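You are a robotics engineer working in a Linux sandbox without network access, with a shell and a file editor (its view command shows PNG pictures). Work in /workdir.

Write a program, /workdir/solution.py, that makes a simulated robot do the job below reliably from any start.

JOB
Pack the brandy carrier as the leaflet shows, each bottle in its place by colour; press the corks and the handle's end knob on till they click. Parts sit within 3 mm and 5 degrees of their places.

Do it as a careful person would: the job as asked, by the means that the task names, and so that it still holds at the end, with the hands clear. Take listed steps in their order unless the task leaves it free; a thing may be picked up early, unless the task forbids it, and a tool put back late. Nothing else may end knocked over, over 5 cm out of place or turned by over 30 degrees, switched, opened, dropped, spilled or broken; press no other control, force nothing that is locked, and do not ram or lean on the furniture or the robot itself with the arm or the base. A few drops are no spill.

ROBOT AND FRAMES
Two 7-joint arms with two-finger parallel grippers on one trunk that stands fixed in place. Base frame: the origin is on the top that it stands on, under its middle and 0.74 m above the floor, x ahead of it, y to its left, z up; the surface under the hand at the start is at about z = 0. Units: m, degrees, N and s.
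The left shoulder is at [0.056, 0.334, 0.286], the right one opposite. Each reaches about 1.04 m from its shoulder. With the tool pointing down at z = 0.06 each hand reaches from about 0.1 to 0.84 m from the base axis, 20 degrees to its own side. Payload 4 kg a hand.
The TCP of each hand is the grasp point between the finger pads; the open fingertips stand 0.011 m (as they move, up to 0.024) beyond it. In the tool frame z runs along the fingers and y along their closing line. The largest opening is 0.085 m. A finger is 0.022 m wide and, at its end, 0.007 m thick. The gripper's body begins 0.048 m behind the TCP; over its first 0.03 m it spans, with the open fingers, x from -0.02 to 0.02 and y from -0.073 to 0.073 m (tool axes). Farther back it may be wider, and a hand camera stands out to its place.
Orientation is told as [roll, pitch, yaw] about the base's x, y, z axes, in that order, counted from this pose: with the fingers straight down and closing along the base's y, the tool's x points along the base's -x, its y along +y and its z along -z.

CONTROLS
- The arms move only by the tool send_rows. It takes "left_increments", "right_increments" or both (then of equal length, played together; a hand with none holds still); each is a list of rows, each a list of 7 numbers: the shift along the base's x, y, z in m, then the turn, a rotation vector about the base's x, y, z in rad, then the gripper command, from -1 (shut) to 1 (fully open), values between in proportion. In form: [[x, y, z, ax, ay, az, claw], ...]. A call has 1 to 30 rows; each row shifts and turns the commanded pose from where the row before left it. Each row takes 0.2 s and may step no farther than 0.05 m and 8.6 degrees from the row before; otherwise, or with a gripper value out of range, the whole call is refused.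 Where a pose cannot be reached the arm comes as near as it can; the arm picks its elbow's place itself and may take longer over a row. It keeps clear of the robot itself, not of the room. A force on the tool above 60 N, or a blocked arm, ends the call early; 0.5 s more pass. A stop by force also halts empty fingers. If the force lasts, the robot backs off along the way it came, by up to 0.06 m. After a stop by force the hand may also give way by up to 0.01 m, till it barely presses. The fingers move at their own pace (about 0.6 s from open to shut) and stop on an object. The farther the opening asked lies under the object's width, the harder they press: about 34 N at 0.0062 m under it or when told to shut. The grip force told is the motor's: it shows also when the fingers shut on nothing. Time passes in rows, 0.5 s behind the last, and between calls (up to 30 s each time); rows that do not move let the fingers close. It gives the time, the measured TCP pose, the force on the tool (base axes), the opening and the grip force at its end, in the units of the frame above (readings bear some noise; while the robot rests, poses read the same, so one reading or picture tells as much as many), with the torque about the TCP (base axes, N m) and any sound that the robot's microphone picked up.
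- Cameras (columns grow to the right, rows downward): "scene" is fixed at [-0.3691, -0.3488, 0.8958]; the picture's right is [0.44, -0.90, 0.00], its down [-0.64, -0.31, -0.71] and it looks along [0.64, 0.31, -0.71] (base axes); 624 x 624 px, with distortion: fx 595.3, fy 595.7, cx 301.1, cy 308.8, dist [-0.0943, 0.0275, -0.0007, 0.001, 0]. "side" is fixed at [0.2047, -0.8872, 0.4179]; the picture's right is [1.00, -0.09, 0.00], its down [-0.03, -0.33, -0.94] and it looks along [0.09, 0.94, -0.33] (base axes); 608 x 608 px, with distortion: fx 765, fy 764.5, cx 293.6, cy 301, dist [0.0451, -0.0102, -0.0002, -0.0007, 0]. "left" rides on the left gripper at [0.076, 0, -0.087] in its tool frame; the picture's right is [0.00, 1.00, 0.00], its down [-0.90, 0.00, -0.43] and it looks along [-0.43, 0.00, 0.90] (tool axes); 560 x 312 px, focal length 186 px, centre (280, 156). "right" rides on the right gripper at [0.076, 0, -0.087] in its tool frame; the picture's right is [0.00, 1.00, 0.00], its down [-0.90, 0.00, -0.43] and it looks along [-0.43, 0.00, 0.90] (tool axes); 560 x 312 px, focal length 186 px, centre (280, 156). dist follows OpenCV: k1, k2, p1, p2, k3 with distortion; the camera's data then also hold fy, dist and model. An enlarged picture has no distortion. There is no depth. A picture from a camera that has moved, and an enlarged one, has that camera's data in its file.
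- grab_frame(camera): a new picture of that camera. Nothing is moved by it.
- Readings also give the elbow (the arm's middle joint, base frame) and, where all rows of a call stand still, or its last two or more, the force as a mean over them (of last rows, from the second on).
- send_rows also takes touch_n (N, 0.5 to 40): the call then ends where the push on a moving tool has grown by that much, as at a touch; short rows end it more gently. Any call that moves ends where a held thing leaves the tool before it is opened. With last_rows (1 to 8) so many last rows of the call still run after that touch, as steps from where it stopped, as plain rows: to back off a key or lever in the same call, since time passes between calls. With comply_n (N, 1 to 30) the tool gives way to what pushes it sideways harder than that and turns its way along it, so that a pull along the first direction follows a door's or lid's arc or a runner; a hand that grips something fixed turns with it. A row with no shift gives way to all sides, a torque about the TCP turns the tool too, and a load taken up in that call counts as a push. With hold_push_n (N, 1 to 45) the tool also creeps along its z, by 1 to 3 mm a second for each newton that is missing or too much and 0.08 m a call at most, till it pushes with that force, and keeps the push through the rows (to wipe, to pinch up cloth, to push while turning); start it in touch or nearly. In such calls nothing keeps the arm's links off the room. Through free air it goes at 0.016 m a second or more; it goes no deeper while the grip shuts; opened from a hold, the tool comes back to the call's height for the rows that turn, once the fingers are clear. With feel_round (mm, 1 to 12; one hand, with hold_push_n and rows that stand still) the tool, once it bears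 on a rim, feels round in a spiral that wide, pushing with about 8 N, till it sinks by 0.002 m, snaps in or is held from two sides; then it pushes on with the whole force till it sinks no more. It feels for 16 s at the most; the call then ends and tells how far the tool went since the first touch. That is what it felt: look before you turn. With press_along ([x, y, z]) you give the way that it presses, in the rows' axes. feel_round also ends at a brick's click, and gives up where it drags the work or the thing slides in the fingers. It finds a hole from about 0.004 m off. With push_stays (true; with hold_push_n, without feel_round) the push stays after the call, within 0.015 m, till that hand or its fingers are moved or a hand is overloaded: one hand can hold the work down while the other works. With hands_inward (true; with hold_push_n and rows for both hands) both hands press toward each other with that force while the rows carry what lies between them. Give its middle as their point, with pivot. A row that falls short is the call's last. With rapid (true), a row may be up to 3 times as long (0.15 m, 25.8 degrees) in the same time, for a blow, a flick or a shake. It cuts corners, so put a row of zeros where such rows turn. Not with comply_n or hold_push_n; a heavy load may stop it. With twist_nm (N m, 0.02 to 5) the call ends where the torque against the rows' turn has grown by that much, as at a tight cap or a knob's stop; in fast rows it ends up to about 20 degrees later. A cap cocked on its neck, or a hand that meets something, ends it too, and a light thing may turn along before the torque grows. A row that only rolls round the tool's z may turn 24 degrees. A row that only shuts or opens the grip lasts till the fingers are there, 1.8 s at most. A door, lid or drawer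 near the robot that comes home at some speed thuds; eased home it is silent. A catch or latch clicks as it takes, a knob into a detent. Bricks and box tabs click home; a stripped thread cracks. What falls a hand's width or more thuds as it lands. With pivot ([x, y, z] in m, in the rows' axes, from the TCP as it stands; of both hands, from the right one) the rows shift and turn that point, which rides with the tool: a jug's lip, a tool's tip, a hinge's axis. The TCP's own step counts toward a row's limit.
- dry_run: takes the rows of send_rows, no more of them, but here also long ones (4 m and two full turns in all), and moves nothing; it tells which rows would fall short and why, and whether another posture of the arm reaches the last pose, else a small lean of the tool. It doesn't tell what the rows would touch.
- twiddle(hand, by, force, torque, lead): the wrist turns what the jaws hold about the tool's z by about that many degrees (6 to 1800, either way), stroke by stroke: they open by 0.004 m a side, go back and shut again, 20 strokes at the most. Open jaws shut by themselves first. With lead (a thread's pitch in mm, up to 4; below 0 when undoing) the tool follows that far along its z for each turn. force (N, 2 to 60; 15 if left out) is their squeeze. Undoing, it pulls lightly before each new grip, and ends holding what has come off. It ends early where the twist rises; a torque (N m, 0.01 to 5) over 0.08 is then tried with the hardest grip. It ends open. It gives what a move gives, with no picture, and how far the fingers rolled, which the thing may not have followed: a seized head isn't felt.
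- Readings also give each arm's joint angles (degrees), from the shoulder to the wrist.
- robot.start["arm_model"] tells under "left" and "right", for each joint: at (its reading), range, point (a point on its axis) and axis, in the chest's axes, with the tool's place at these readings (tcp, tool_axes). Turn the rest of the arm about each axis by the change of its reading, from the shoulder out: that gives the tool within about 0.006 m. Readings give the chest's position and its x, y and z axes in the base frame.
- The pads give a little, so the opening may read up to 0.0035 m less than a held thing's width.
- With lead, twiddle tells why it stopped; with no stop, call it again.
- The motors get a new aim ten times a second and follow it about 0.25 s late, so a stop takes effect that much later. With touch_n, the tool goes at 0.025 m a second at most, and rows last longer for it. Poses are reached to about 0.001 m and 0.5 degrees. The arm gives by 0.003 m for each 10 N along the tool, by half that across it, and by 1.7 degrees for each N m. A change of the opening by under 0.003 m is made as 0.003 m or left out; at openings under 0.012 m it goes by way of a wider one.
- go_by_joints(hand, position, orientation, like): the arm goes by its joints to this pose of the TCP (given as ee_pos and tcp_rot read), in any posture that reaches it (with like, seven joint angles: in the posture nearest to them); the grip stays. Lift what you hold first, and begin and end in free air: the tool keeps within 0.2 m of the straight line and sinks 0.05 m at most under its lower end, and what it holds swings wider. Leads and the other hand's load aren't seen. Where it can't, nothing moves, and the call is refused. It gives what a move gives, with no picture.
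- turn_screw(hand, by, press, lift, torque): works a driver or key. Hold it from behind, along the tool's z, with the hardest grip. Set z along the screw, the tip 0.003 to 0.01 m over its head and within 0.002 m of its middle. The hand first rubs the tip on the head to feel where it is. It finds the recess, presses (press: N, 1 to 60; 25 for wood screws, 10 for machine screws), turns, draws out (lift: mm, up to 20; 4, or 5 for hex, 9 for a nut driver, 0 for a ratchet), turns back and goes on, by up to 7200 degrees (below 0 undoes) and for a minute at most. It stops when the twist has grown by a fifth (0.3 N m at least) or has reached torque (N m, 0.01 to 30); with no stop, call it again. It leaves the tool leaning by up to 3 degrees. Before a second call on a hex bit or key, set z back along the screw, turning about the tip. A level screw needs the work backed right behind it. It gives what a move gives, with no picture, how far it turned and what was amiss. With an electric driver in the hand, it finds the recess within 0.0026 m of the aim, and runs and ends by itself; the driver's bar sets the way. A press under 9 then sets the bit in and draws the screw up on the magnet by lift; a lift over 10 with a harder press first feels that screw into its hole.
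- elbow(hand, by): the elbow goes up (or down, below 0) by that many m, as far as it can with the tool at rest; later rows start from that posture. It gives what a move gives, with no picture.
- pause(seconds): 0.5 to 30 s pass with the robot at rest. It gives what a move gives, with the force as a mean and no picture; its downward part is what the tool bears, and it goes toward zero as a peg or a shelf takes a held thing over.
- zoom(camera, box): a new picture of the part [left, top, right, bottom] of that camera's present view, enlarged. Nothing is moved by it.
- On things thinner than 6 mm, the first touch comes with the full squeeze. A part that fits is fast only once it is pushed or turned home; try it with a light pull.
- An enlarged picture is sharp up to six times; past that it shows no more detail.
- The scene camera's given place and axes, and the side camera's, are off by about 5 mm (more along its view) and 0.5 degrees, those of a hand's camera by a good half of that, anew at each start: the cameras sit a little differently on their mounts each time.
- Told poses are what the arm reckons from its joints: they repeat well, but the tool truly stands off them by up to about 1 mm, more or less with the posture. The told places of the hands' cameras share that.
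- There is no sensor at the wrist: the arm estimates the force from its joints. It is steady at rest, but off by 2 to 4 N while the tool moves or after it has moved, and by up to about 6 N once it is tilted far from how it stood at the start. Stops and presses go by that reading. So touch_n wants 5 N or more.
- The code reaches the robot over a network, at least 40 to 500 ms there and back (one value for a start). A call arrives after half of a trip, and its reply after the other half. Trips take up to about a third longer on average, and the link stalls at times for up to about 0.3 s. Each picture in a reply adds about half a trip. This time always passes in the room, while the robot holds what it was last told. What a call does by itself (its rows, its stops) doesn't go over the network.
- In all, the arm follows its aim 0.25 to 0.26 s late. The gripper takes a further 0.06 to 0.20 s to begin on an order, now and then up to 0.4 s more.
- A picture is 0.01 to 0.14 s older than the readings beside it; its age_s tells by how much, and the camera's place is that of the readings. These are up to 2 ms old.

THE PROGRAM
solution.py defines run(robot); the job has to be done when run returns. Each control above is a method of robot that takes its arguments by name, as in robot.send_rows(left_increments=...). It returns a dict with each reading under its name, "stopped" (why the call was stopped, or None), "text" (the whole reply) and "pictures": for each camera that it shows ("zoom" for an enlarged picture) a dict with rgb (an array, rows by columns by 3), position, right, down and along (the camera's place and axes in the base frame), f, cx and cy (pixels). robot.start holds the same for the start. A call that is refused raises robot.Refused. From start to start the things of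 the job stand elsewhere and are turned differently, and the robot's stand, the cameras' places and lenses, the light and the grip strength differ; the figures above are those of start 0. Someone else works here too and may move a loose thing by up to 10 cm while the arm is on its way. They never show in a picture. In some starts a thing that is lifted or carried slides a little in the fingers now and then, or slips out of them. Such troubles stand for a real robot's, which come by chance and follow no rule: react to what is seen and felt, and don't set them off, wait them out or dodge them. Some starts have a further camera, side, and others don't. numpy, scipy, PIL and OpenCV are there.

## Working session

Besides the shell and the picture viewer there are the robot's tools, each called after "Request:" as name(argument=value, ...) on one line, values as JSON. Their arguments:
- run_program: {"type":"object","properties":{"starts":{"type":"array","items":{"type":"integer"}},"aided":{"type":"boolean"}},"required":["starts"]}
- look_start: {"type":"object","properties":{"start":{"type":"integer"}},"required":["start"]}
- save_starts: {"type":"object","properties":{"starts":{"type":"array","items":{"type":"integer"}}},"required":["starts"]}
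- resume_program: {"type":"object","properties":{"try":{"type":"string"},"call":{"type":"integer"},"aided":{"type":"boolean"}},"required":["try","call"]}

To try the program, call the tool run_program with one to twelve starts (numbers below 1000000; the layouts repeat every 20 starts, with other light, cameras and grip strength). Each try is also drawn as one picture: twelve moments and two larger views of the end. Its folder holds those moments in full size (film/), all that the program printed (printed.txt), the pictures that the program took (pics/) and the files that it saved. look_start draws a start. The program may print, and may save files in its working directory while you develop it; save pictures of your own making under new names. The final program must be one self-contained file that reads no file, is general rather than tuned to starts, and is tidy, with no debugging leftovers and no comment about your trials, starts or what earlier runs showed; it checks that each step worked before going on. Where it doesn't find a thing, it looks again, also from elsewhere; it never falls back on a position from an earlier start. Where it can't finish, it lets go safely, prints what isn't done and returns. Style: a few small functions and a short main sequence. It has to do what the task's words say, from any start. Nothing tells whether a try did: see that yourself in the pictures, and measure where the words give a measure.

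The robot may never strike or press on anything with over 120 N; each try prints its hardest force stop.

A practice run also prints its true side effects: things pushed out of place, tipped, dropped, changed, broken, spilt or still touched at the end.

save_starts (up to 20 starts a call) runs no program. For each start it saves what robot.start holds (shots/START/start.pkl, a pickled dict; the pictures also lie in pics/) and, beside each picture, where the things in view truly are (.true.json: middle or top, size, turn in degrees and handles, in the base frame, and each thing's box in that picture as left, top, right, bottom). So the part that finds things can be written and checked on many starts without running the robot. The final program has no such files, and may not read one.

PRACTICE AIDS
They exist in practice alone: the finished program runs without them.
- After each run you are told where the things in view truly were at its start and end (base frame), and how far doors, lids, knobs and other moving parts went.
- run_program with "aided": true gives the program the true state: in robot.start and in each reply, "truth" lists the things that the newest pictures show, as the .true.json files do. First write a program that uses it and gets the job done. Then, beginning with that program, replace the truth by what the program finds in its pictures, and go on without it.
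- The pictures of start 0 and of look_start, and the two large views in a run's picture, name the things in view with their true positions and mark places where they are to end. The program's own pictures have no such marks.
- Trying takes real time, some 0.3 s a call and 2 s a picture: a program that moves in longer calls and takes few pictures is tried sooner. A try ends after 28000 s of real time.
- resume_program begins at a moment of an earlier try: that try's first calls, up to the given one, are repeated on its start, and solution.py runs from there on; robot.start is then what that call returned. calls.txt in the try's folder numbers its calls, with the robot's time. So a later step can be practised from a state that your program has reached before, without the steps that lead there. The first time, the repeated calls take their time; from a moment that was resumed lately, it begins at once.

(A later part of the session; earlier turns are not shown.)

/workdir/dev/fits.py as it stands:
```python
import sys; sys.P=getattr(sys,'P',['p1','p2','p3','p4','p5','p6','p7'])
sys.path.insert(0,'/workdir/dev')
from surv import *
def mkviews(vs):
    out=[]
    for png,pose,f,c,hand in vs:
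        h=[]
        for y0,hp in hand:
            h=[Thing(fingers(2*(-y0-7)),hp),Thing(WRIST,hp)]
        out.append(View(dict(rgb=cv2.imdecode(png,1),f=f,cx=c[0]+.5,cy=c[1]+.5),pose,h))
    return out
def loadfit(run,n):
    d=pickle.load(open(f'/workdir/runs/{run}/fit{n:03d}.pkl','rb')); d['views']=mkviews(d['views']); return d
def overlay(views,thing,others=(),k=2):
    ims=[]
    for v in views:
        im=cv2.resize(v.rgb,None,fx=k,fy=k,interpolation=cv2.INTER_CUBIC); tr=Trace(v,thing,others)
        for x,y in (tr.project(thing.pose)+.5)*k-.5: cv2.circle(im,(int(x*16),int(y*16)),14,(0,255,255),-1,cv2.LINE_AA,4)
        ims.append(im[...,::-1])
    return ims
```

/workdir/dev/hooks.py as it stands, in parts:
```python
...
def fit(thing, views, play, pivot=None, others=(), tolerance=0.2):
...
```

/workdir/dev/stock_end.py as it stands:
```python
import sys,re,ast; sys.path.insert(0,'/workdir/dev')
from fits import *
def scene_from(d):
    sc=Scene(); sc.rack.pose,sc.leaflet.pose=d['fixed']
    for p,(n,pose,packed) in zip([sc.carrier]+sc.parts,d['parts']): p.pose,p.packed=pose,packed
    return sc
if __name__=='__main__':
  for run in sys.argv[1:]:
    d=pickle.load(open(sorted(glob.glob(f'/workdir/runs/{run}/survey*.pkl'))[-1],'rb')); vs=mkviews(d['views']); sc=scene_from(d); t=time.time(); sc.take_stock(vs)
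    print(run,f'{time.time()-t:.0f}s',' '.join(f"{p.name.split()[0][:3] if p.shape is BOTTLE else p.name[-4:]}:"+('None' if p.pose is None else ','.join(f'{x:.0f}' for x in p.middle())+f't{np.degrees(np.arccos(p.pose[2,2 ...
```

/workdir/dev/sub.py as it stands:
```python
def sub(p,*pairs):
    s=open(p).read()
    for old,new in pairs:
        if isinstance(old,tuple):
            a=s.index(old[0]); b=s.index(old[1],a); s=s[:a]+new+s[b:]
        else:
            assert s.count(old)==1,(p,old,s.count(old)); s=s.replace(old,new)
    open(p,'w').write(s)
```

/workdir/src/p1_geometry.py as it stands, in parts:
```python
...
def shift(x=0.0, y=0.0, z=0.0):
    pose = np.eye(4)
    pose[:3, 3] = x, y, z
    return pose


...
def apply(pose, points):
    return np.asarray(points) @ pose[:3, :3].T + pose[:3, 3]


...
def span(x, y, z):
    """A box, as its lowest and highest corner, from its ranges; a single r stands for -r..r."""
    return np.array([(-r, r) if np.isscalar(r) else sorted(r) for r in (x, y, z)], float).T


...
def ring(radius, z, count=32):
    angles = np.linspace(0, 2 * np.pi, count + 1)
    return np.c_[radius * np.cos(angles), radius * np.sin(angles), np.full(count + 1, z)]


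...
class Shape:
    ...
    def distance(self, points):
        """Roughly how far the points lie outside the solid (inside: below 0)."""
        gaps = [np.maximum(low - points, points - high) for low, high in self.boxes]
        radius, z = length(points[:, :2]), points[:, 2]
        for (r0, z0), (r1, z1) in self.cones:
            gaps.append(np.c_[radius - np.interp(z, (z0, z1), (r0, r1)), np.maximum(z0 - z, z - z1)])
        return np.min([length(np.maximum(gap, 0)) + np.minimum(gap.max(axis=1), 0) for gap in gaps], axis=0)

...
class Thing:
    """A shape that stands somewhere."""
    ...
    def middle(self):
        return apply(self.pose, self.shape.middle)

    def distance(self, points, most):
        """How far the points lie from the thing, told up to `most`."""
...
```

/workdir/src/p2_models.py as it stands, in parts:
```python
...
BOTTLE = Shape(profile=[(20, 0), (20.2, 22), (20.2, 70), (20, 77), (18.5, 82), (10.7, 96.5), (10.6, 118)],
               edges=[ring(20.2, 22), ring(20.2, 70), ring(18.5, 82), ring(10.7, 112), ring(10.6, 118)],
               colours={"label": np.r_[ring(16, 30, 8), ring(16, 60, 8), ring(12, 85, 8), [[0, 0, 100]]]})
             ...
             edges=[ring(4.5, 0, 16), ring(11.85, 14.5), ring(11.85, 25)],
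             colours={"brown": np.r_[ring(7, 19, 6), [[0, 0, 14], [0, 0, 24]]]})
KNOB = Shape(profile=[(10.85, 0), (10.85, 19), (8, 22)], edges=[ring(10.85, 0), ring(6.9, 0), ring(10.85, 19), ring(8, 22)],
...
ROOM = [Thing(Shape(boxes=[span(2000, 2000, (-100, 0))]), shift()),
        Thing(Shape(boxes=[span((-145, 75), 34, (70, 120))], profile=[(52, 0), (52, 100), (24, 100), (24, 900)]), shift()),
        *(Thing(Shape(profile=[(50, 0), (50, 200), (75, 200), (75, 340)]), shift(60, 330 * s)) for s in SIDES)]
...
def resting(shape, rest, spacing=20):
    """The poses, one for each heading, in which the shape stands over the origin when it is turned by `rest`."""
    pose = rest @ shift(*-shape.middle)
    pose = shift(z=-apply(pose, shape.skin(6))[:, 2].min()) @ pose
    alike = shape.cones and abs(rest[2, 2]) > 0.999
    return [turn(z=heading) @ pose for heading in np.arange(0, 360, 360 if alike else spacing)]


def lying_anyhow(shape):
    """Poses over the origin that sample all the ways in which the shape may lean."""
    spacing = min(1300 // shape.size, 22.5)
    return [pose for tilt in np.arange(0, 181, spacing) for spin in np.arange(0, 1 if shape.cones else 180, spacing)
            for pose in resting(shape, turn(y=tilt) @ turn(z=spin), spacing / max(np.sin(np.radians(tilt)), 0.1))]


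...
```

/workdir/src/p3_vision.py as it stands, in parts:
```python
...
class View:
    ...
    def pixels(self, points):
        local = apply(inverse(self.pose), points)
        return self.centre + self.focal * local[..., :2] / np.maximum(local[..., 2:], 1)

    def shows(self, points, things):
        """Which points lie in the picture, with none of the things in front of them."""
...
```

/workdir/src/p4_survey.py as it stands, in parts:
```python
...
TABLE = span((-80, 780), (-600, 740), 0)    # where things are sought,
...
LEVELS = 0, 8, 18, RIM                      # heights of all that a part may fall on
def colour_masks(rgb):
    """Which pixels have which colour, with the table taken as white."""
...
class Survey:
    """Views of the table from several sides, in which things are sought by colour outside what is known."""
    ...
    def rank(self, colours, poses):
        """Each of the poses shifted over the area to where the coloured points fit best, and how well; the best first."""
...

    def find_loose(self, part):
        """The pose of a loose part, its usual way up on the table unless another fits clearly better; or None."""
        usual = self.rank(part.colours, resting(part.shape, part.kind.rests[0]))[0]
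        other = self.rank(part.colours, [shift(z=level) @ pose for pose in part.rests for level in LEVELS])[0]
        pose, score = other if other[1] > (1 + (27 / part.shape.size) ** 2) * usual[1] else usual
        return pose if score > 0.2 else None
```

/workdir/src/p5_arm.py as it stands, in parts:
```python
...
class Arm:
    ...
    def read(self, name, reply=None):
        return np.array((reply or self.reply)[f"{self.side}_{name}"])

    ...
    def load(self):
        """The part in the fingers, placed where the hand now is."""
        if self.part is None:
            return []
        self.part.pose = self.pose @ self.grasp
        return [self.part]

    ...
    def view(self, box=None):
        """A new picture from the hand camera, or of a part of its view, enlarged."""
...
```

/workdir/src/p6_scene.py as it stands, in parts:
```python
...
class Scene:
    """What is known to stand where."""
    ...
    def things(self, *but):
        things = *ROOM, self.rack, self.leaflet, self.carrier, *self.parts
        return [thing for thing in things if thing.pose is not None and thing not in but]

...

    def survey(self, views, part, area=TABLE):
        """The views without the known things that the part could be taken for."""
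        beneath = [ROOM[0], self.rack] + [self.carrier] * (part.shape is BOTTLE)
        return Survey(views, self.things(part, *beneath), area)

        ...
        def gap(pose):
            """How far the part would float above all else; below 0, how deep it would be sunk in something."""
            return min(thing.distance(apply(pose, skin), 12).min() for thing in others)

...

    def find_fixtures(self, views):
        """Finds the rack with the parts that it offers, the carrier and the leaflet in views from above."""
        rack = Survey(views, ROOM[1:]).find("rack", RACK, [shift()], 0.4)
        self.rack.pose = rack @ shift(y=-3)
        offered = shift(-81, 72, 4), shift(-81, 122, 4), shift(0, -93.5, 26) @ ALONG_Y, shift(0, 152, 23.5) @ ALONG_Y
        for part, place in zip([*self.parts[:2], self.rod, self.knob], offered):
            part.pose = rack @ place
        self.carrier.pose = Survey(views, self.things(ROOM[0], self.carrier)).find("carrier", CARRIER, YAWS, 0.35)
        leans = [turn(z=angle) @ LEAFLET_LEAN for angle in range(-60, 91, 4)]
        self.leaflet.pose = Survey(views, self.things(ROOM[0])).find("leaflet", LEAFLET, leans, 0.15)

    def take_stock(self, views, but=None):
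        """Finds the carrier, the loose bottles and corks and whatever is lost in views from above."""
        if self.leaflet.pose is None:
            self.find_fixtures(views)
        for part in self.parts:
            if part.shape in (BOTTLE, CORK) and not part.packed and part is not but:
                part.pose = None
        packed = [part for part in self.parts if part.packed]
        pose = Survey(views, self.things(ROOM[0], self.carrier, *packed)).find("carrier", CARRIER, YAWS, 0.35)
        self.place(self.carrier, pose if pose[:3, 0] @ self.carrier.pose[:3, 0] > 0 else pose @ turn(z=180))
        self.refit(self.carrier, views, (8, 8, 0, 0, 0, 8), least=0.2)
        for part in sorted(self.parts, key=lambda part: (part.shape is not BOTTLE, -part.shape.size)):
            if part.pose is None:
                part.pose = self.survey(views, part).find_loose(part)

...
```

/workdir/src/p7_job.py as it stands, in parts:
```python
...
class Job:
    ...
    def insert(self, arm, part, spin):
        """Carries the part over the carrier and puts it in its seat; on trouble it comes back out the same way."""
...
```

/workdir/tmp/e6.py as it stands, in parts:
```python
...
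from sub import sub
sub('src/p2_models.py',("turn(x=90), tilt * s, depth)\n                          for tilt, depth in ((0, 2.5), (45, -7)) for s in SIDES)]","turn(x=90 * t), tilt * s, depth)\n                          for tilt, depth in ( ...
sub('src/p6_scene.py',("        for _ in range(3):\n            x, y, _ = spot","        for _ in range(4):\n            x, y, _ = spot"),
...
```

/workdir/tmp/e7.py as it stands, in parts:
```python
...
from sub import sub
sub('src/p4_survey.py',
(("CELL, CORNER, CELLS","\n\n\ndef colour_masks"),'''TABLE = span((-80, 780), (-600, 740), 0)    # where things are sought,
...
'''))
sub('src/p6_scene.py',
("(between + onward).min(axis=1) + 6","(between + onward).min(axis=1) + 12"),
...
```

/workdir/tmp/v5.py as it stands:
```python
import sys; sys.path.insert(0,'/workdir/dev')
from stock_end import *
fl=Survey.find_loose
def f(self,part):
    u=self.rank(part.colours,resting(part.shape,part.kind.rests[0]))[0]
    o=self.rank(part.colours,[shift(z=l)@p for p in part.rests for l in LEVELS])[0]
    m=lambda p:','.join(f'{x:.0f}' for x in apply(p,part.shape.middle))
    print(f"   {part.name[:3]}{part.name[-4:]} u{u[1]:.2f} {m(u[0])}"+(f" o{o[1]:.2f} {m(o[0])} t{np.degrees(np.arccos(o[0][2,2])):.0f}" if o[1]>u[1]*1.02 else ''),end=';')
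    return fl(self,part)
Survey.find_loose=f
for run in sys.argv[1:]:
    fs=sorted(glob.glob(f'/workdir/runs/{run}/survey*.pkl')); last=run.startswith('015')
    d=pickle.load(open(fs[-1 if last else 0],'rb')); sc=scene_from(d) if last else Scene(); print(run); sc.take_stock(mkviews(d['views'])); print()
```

```bash
cd /workdir && cat > tmp/e8.py <<'E'
import sys; sys.path.insert(0,'/workdir/dev')
from sub import sub
s=open('src/p4_survey.py').read(); s=s[:s.index("\n    def find_loose")]; open('src/p4_survey.py','w').write(s)
sub('src/p2_models.py',("np.r_[ring(7, 19, 6), [[0, 0, 14], [0, 0, 24]]]","np.r_[ring(9, 16, 5), ring(8, 23, 4)]"))
sub('src/p6_scene.py',
(("    def survey(self","    def find_fixtures"),'''    def gap(self, part, pose):
        """How far the part would float above all else in this pose; below 0, how deep it would be sunk in something."""
        skin = apply(pose, part.shape.skin(6))
        return min(thing.distance(skin, 12).min() for thing in self.things(part))

    def survey(self, part, views, area=TABLE):
        """The views without the known things that the part could be taken for."""
        return Survey(views, self.things(part, ROOM[0], self.carrier if part.shape is BOTTLE else self.rack), area)

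    def likely(self, part, survey, poses):
        """These poses where the part's colours fit best and something bears it, and how well they fit; the best first."""
        ranking = survey.rank(part.colours, [shift(z=level) @ pose for pose in poses for level in LEVELS])
        yield from itertools.islice(((pose, score) for pose, score in ranking if -12 < self.gap(part, pose) < 5), 40)

    def find_loose(self, part, views):
        """Roughly finds a loose part, its usual way up unless another fits clearly better."""
        survey = self.survey(part, views)
        usual = survey.rank(part.colours, resting(part.shape, part.kind.rests[0]))[0]
        other = next(self.likely(part, survey, part.rests), usual)
        pose, score = other if other[1] > (1.1 + (25 / part.shape.size) ** 2) * usual[1] else usual
        part.pose = pose if score > 0.2 else None

    def recognise(self, part, views):
        """Tells from close views how the part lies near its noted place; forgets that place if it is not there."""
        reach, others = part.shape.size / 2 + 25, self.things(part, ROOM[0])
        survey = self.survey(part, views, part.middle() + span(reach, reach, 0))

        def rate(guess, play):
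            pose, share = fit(Thing(part.shape, guess), views, play, shift(*apply(guess, part.shape.middle)), others)
            shown = np.mean([view.shows(apply(pose, part.shape.skin(6)), others + view.hand) for view in views])
            return share * min(shown / 0.6, 1) * (abs(self.gap(part, pose)) < 7), pose

        found, least = None, 0.5
        for guesses, play in ((self.likely(part, survey, part.rests), (10, 10, 1, 0, 0, 12)),
                              ([(part.pose, 1)], (8, 8, 6, 4, 4, 4)),
                              (self.likely(part, survey, lying_anyhow(part.shape)), (8, 8, 8, 12, 12, 12))):
            share, pose = max((rate(guess, play) for guess, _ in guesses), key=lambda rated: rated[0], default=(0, None))
            self.dbg = round(float(share), 2), round(float(least), 2)
            if share > least:
                found, least = pose, share + 0.04
            if least > 0.86:
                break
        part.pose = found

'''),
("                part.pose = self.survey(views, part).find_loose(part)","                self.find_loose(part, views)"))
s=open('tmp/v5.py').read()
s=s.replace("fl=Survey.find_loose\ndef f(self,part):\n","fl=Scene.find_loose\ndef f(sc,part,views):\n    self=sc.survey(part,views)\n").replace("self.rank(part.colours,[shift(z=l)@p for p in part.rests for l in LEVELS])[0]","next(sc.likely(part,self,part.rests),u)").replace("fl(self,part)\nSurvey.find_loose","fl(sc,part,views)\nScene.find_loose").replace("    print(f\"   {part","    if part.shape is not BOTTLE or 'black' in part.name: print(f\"   {part")
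open('tmp/v5.py','w').write(s)
E
python3 tmp/e8.py; export OMP_NUM_THREADS=1 OPENBLAS_NUM_THREADS=1; (python3 tmp/v5.py 014_start115 012_start32 012_start36 014_start105 > tmp/a.txt 2>&1 & python3 tmp/v5.py 015_start200 015_start202 015_start209 015_start205 > tmp/b.txt 2>&1; wait); cat tmp/a.txt tmp/b.txt
```

```text
014_start115
   blattle u0.58 416,204,59;   redcork u0.69 404,-4,12 o0.73 412,-4,10 t64;   blacork u0.67 540,-200,12 o0.72 596,-128,10 t64;   blucork u0.66 596,-128,12 o0.72 596,-128,10 t64;   purcork u0.66 372,-260,12 o0.70 308,212,10 t64;   yelcork u0.65 300,212,12 o0.70 308,212,10 t64;   grecork u0.39 188,-240,12 o0.48 184,-236,10 t64;
012_start32
   blattle u0.54 516,60,59;   redcork u0.60 624,-256,12 o0.69 624,-260,10 t64;   blacork u0.53 252,84,12 o0.61 172,-28,10 t64;   blucork u0.51 108,-236,12 o0.61 172,-28,10 t64;   purcork u0.51 168,-28,12 o0.61 172,-28,10 t64;   yelcork u0.49 208,48,12 o0.58 200,44,12 t90;   grecork u0.24 348,-200,12 o0.34 352,-200,12 t90;
012_start36
   blattle u0.52 472,204,59;   redcork u0.58 200,20,12 o0.67 196,16,12 t90;   blacork u0.58 172,-160,12 o0.62 168,-32,12 t90;   blucork u0.57 640,-156,12 o0.62 168,-32,12 t90;   purcork u0.51 172,-36,12 o0.62 168,-32,12 t90;   yelcork u0.47 228,-336,12 o0.49 236,-336,10 t64;   grecork u0.40 364,-268,12 o0.50 368,-264,18 t64;
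014_start105
   blattle u0.54 424,148,59;   redcork u0.70 76,-148,12;   blacork u0.63 328,-312,12 o0.69 340,72,10 t64;   blucork u0.62 416,48,12 o0.69 340,72,10 t64;   purcork u0.61 336,72,12 o0.69 340,72,10 t64;   yelcork u0.59 344,-32,12 o0.67 352,-32,10 t64;   grecork u0.58 80,-36,12 o0.65 80,-36,10 t64;
015_start200
   han rod u0.39 288,-84,9 o0.42 288,-80,27 t92;   lefcard u0.53 312,-104,2 o0.59 340,-76,43 t90;   rigcard u0.45 488,-336,2 o0.54 340,-72,43 t90;   redcork u0.52 488,-348,12 o0.64 272,68,12 t90;   blacork u0.51 272,64,12 o0.64 272,68,12 t90;   blucork u0.46 548,88,12 o0.57 552,88,12 t90;   purcork u0.42 376,120,12 o0.51 380,112,12 t90;   yelcork u0.24 284,-124,12 o0.30 292,-116,28 t64;   grecork u0.21 316,-168,12 o0.30 316,-160,10 t64;   endknob u0.25 416,-324,11;
015_start202
   han rod u0.57 432,-80,9;   lefcard u0.64 420,-200,2;   rigcard u0.62 412,-88,2;   redcork u0.64 220,92,12 o0.71 280,-144,28 t64;   blacork u0.52 400,24,12 o0.71 280,-144,28 t64;   blucork u0.47 268,-144,12 o0.71 280,-144,28 t64;   purcork u0.44 500,-340,12 o0.55 488,-56,12 t90;   yelcork u0.41 484,-48,12 o0.55 488,-56,12 t90;   grecork u0.19 420,-100,12 o0.28 600,-68,12 t90;   endknob u0.28 148,-272,11;
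015_start209
   han rod u0.54 440,-300,9 o0.55 440,-304,27 t92;   lefcard u0.77 540,-168,2;   rigcard u0.64 424,-224,2;   redcork u0.58 496,4,12 o0.71 288,-280,30 t0;   blacork u0.52 280,-288,12 o0.71 288,-280,30 t0;   blucork u0.52 564,36,12 o0.59 564,32,12 t90;   purcork u0.33 432,-392,12 o0.48 436,-384,28 t64;   yelcork u0.26 284,-272,12 o0.45 300,-272,28 t64;   grecork u0.17 596,-252,12 o0.30 596,-252,10 t64;   endknob u0.25 472,-108,11;
015_start205
   han rod u0.51 468,-308,9 o0.54 464,-300,17 t92;   lefcard u0.64 364,-208,2 o0.80 368,-200,20 t90;   rigcard u0.46 368,104,2 o0.48 368,104,25 t0;   redcork u0.51 420,-328,12 o0.64 424,56,12 t90;   blacork u0.47 424,60,12 o0.64 424,56,12 t90;   blucork u0.37 116,-220,12 o0.46 124,-220,10 t64;   purcork u0.22 120,-164,12 o0.28 116,-156,10 t64;   yelcork u0.13 344,-20,12 o0.21 344,-28,12 t90;   grecork u0.08 340,-172,12 o0.14 340,-180,28 t64;   endknob u0.11 436,64,11 o0.13 348,-176,29 t90;
```

```bash
cd /workdir && cat > tmp/v6.py <<'E'
import sys; sys.path.insert(0,'/workdir/dev')
from stock_end import *
rows=[]
for run,P in (('205',(393,115)),('205',(115,-165)),('209',(599,-264)),('202',(613,-71)),('200',(413,-328))):
    d=pickle.load(open(sorted(glob.glob(f'/workdir/runs/015_start{run}/survey*.pkl'))[-1],'rb')); vs=mkviews(d['views']); a=[];b=[]
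    for v in vs:
        x,y=v.pixels(np.array([*P,10.])).round().astype(int); m=colour_masks(v.rgb); im=np.pad(v.rgb,((600,600),(600,600),(0,0))); mm=np.pad(np.dstack([m['brown'],m['wood'],m['wood']*0])*255,((600,600),(600,600),(0,0))).astype(np.uint8)
        x,y=np.clip([x+600,y+600],20,1400); a.append(im[y-14:y+14,x-14:x+14]); b.append(mm[y-14:y+14,x-14:x+14])
    rows.append(np.hstack(a+b))
cv2.imwrite('/workdir/tmp/m.png',cv2.resize(np.vstack(rows)[...,::-1],None,fx=3.5,fy=3.5,interpolation=cv2.INTER_NEAREST))
E
python3 tmp/v6.py
```

```text
(no output)
```

View /workdir/tmp/m.png

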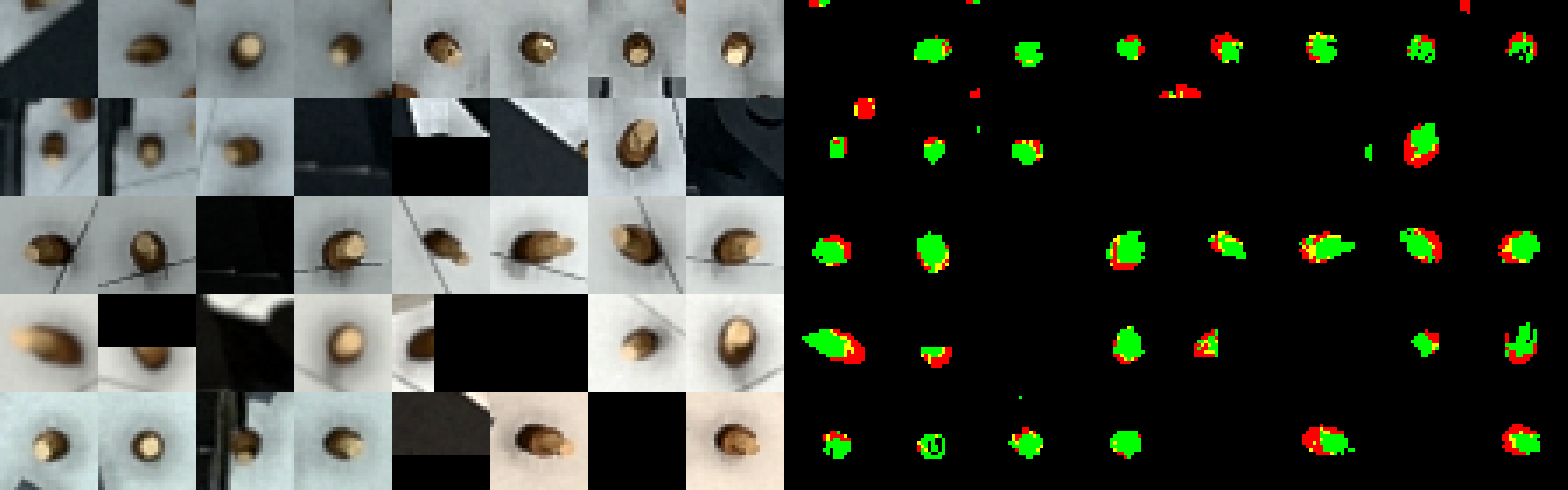

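```bash
cd /workdir; ls; wc -l src/*.py
```

```text
build.sh
dev
pics
runs
shots
solution.py
src
src_v1
src_v3
start0
tmp
  171 src/p1_geometry.py
  199 src/p2_models.py
  118 src/p3_vision.py
   77 src/p4_survey.py
  174 src/p5_arm.py
  273 src/p6_scene.py
  323 src/p7_job.py
 1335 total
```

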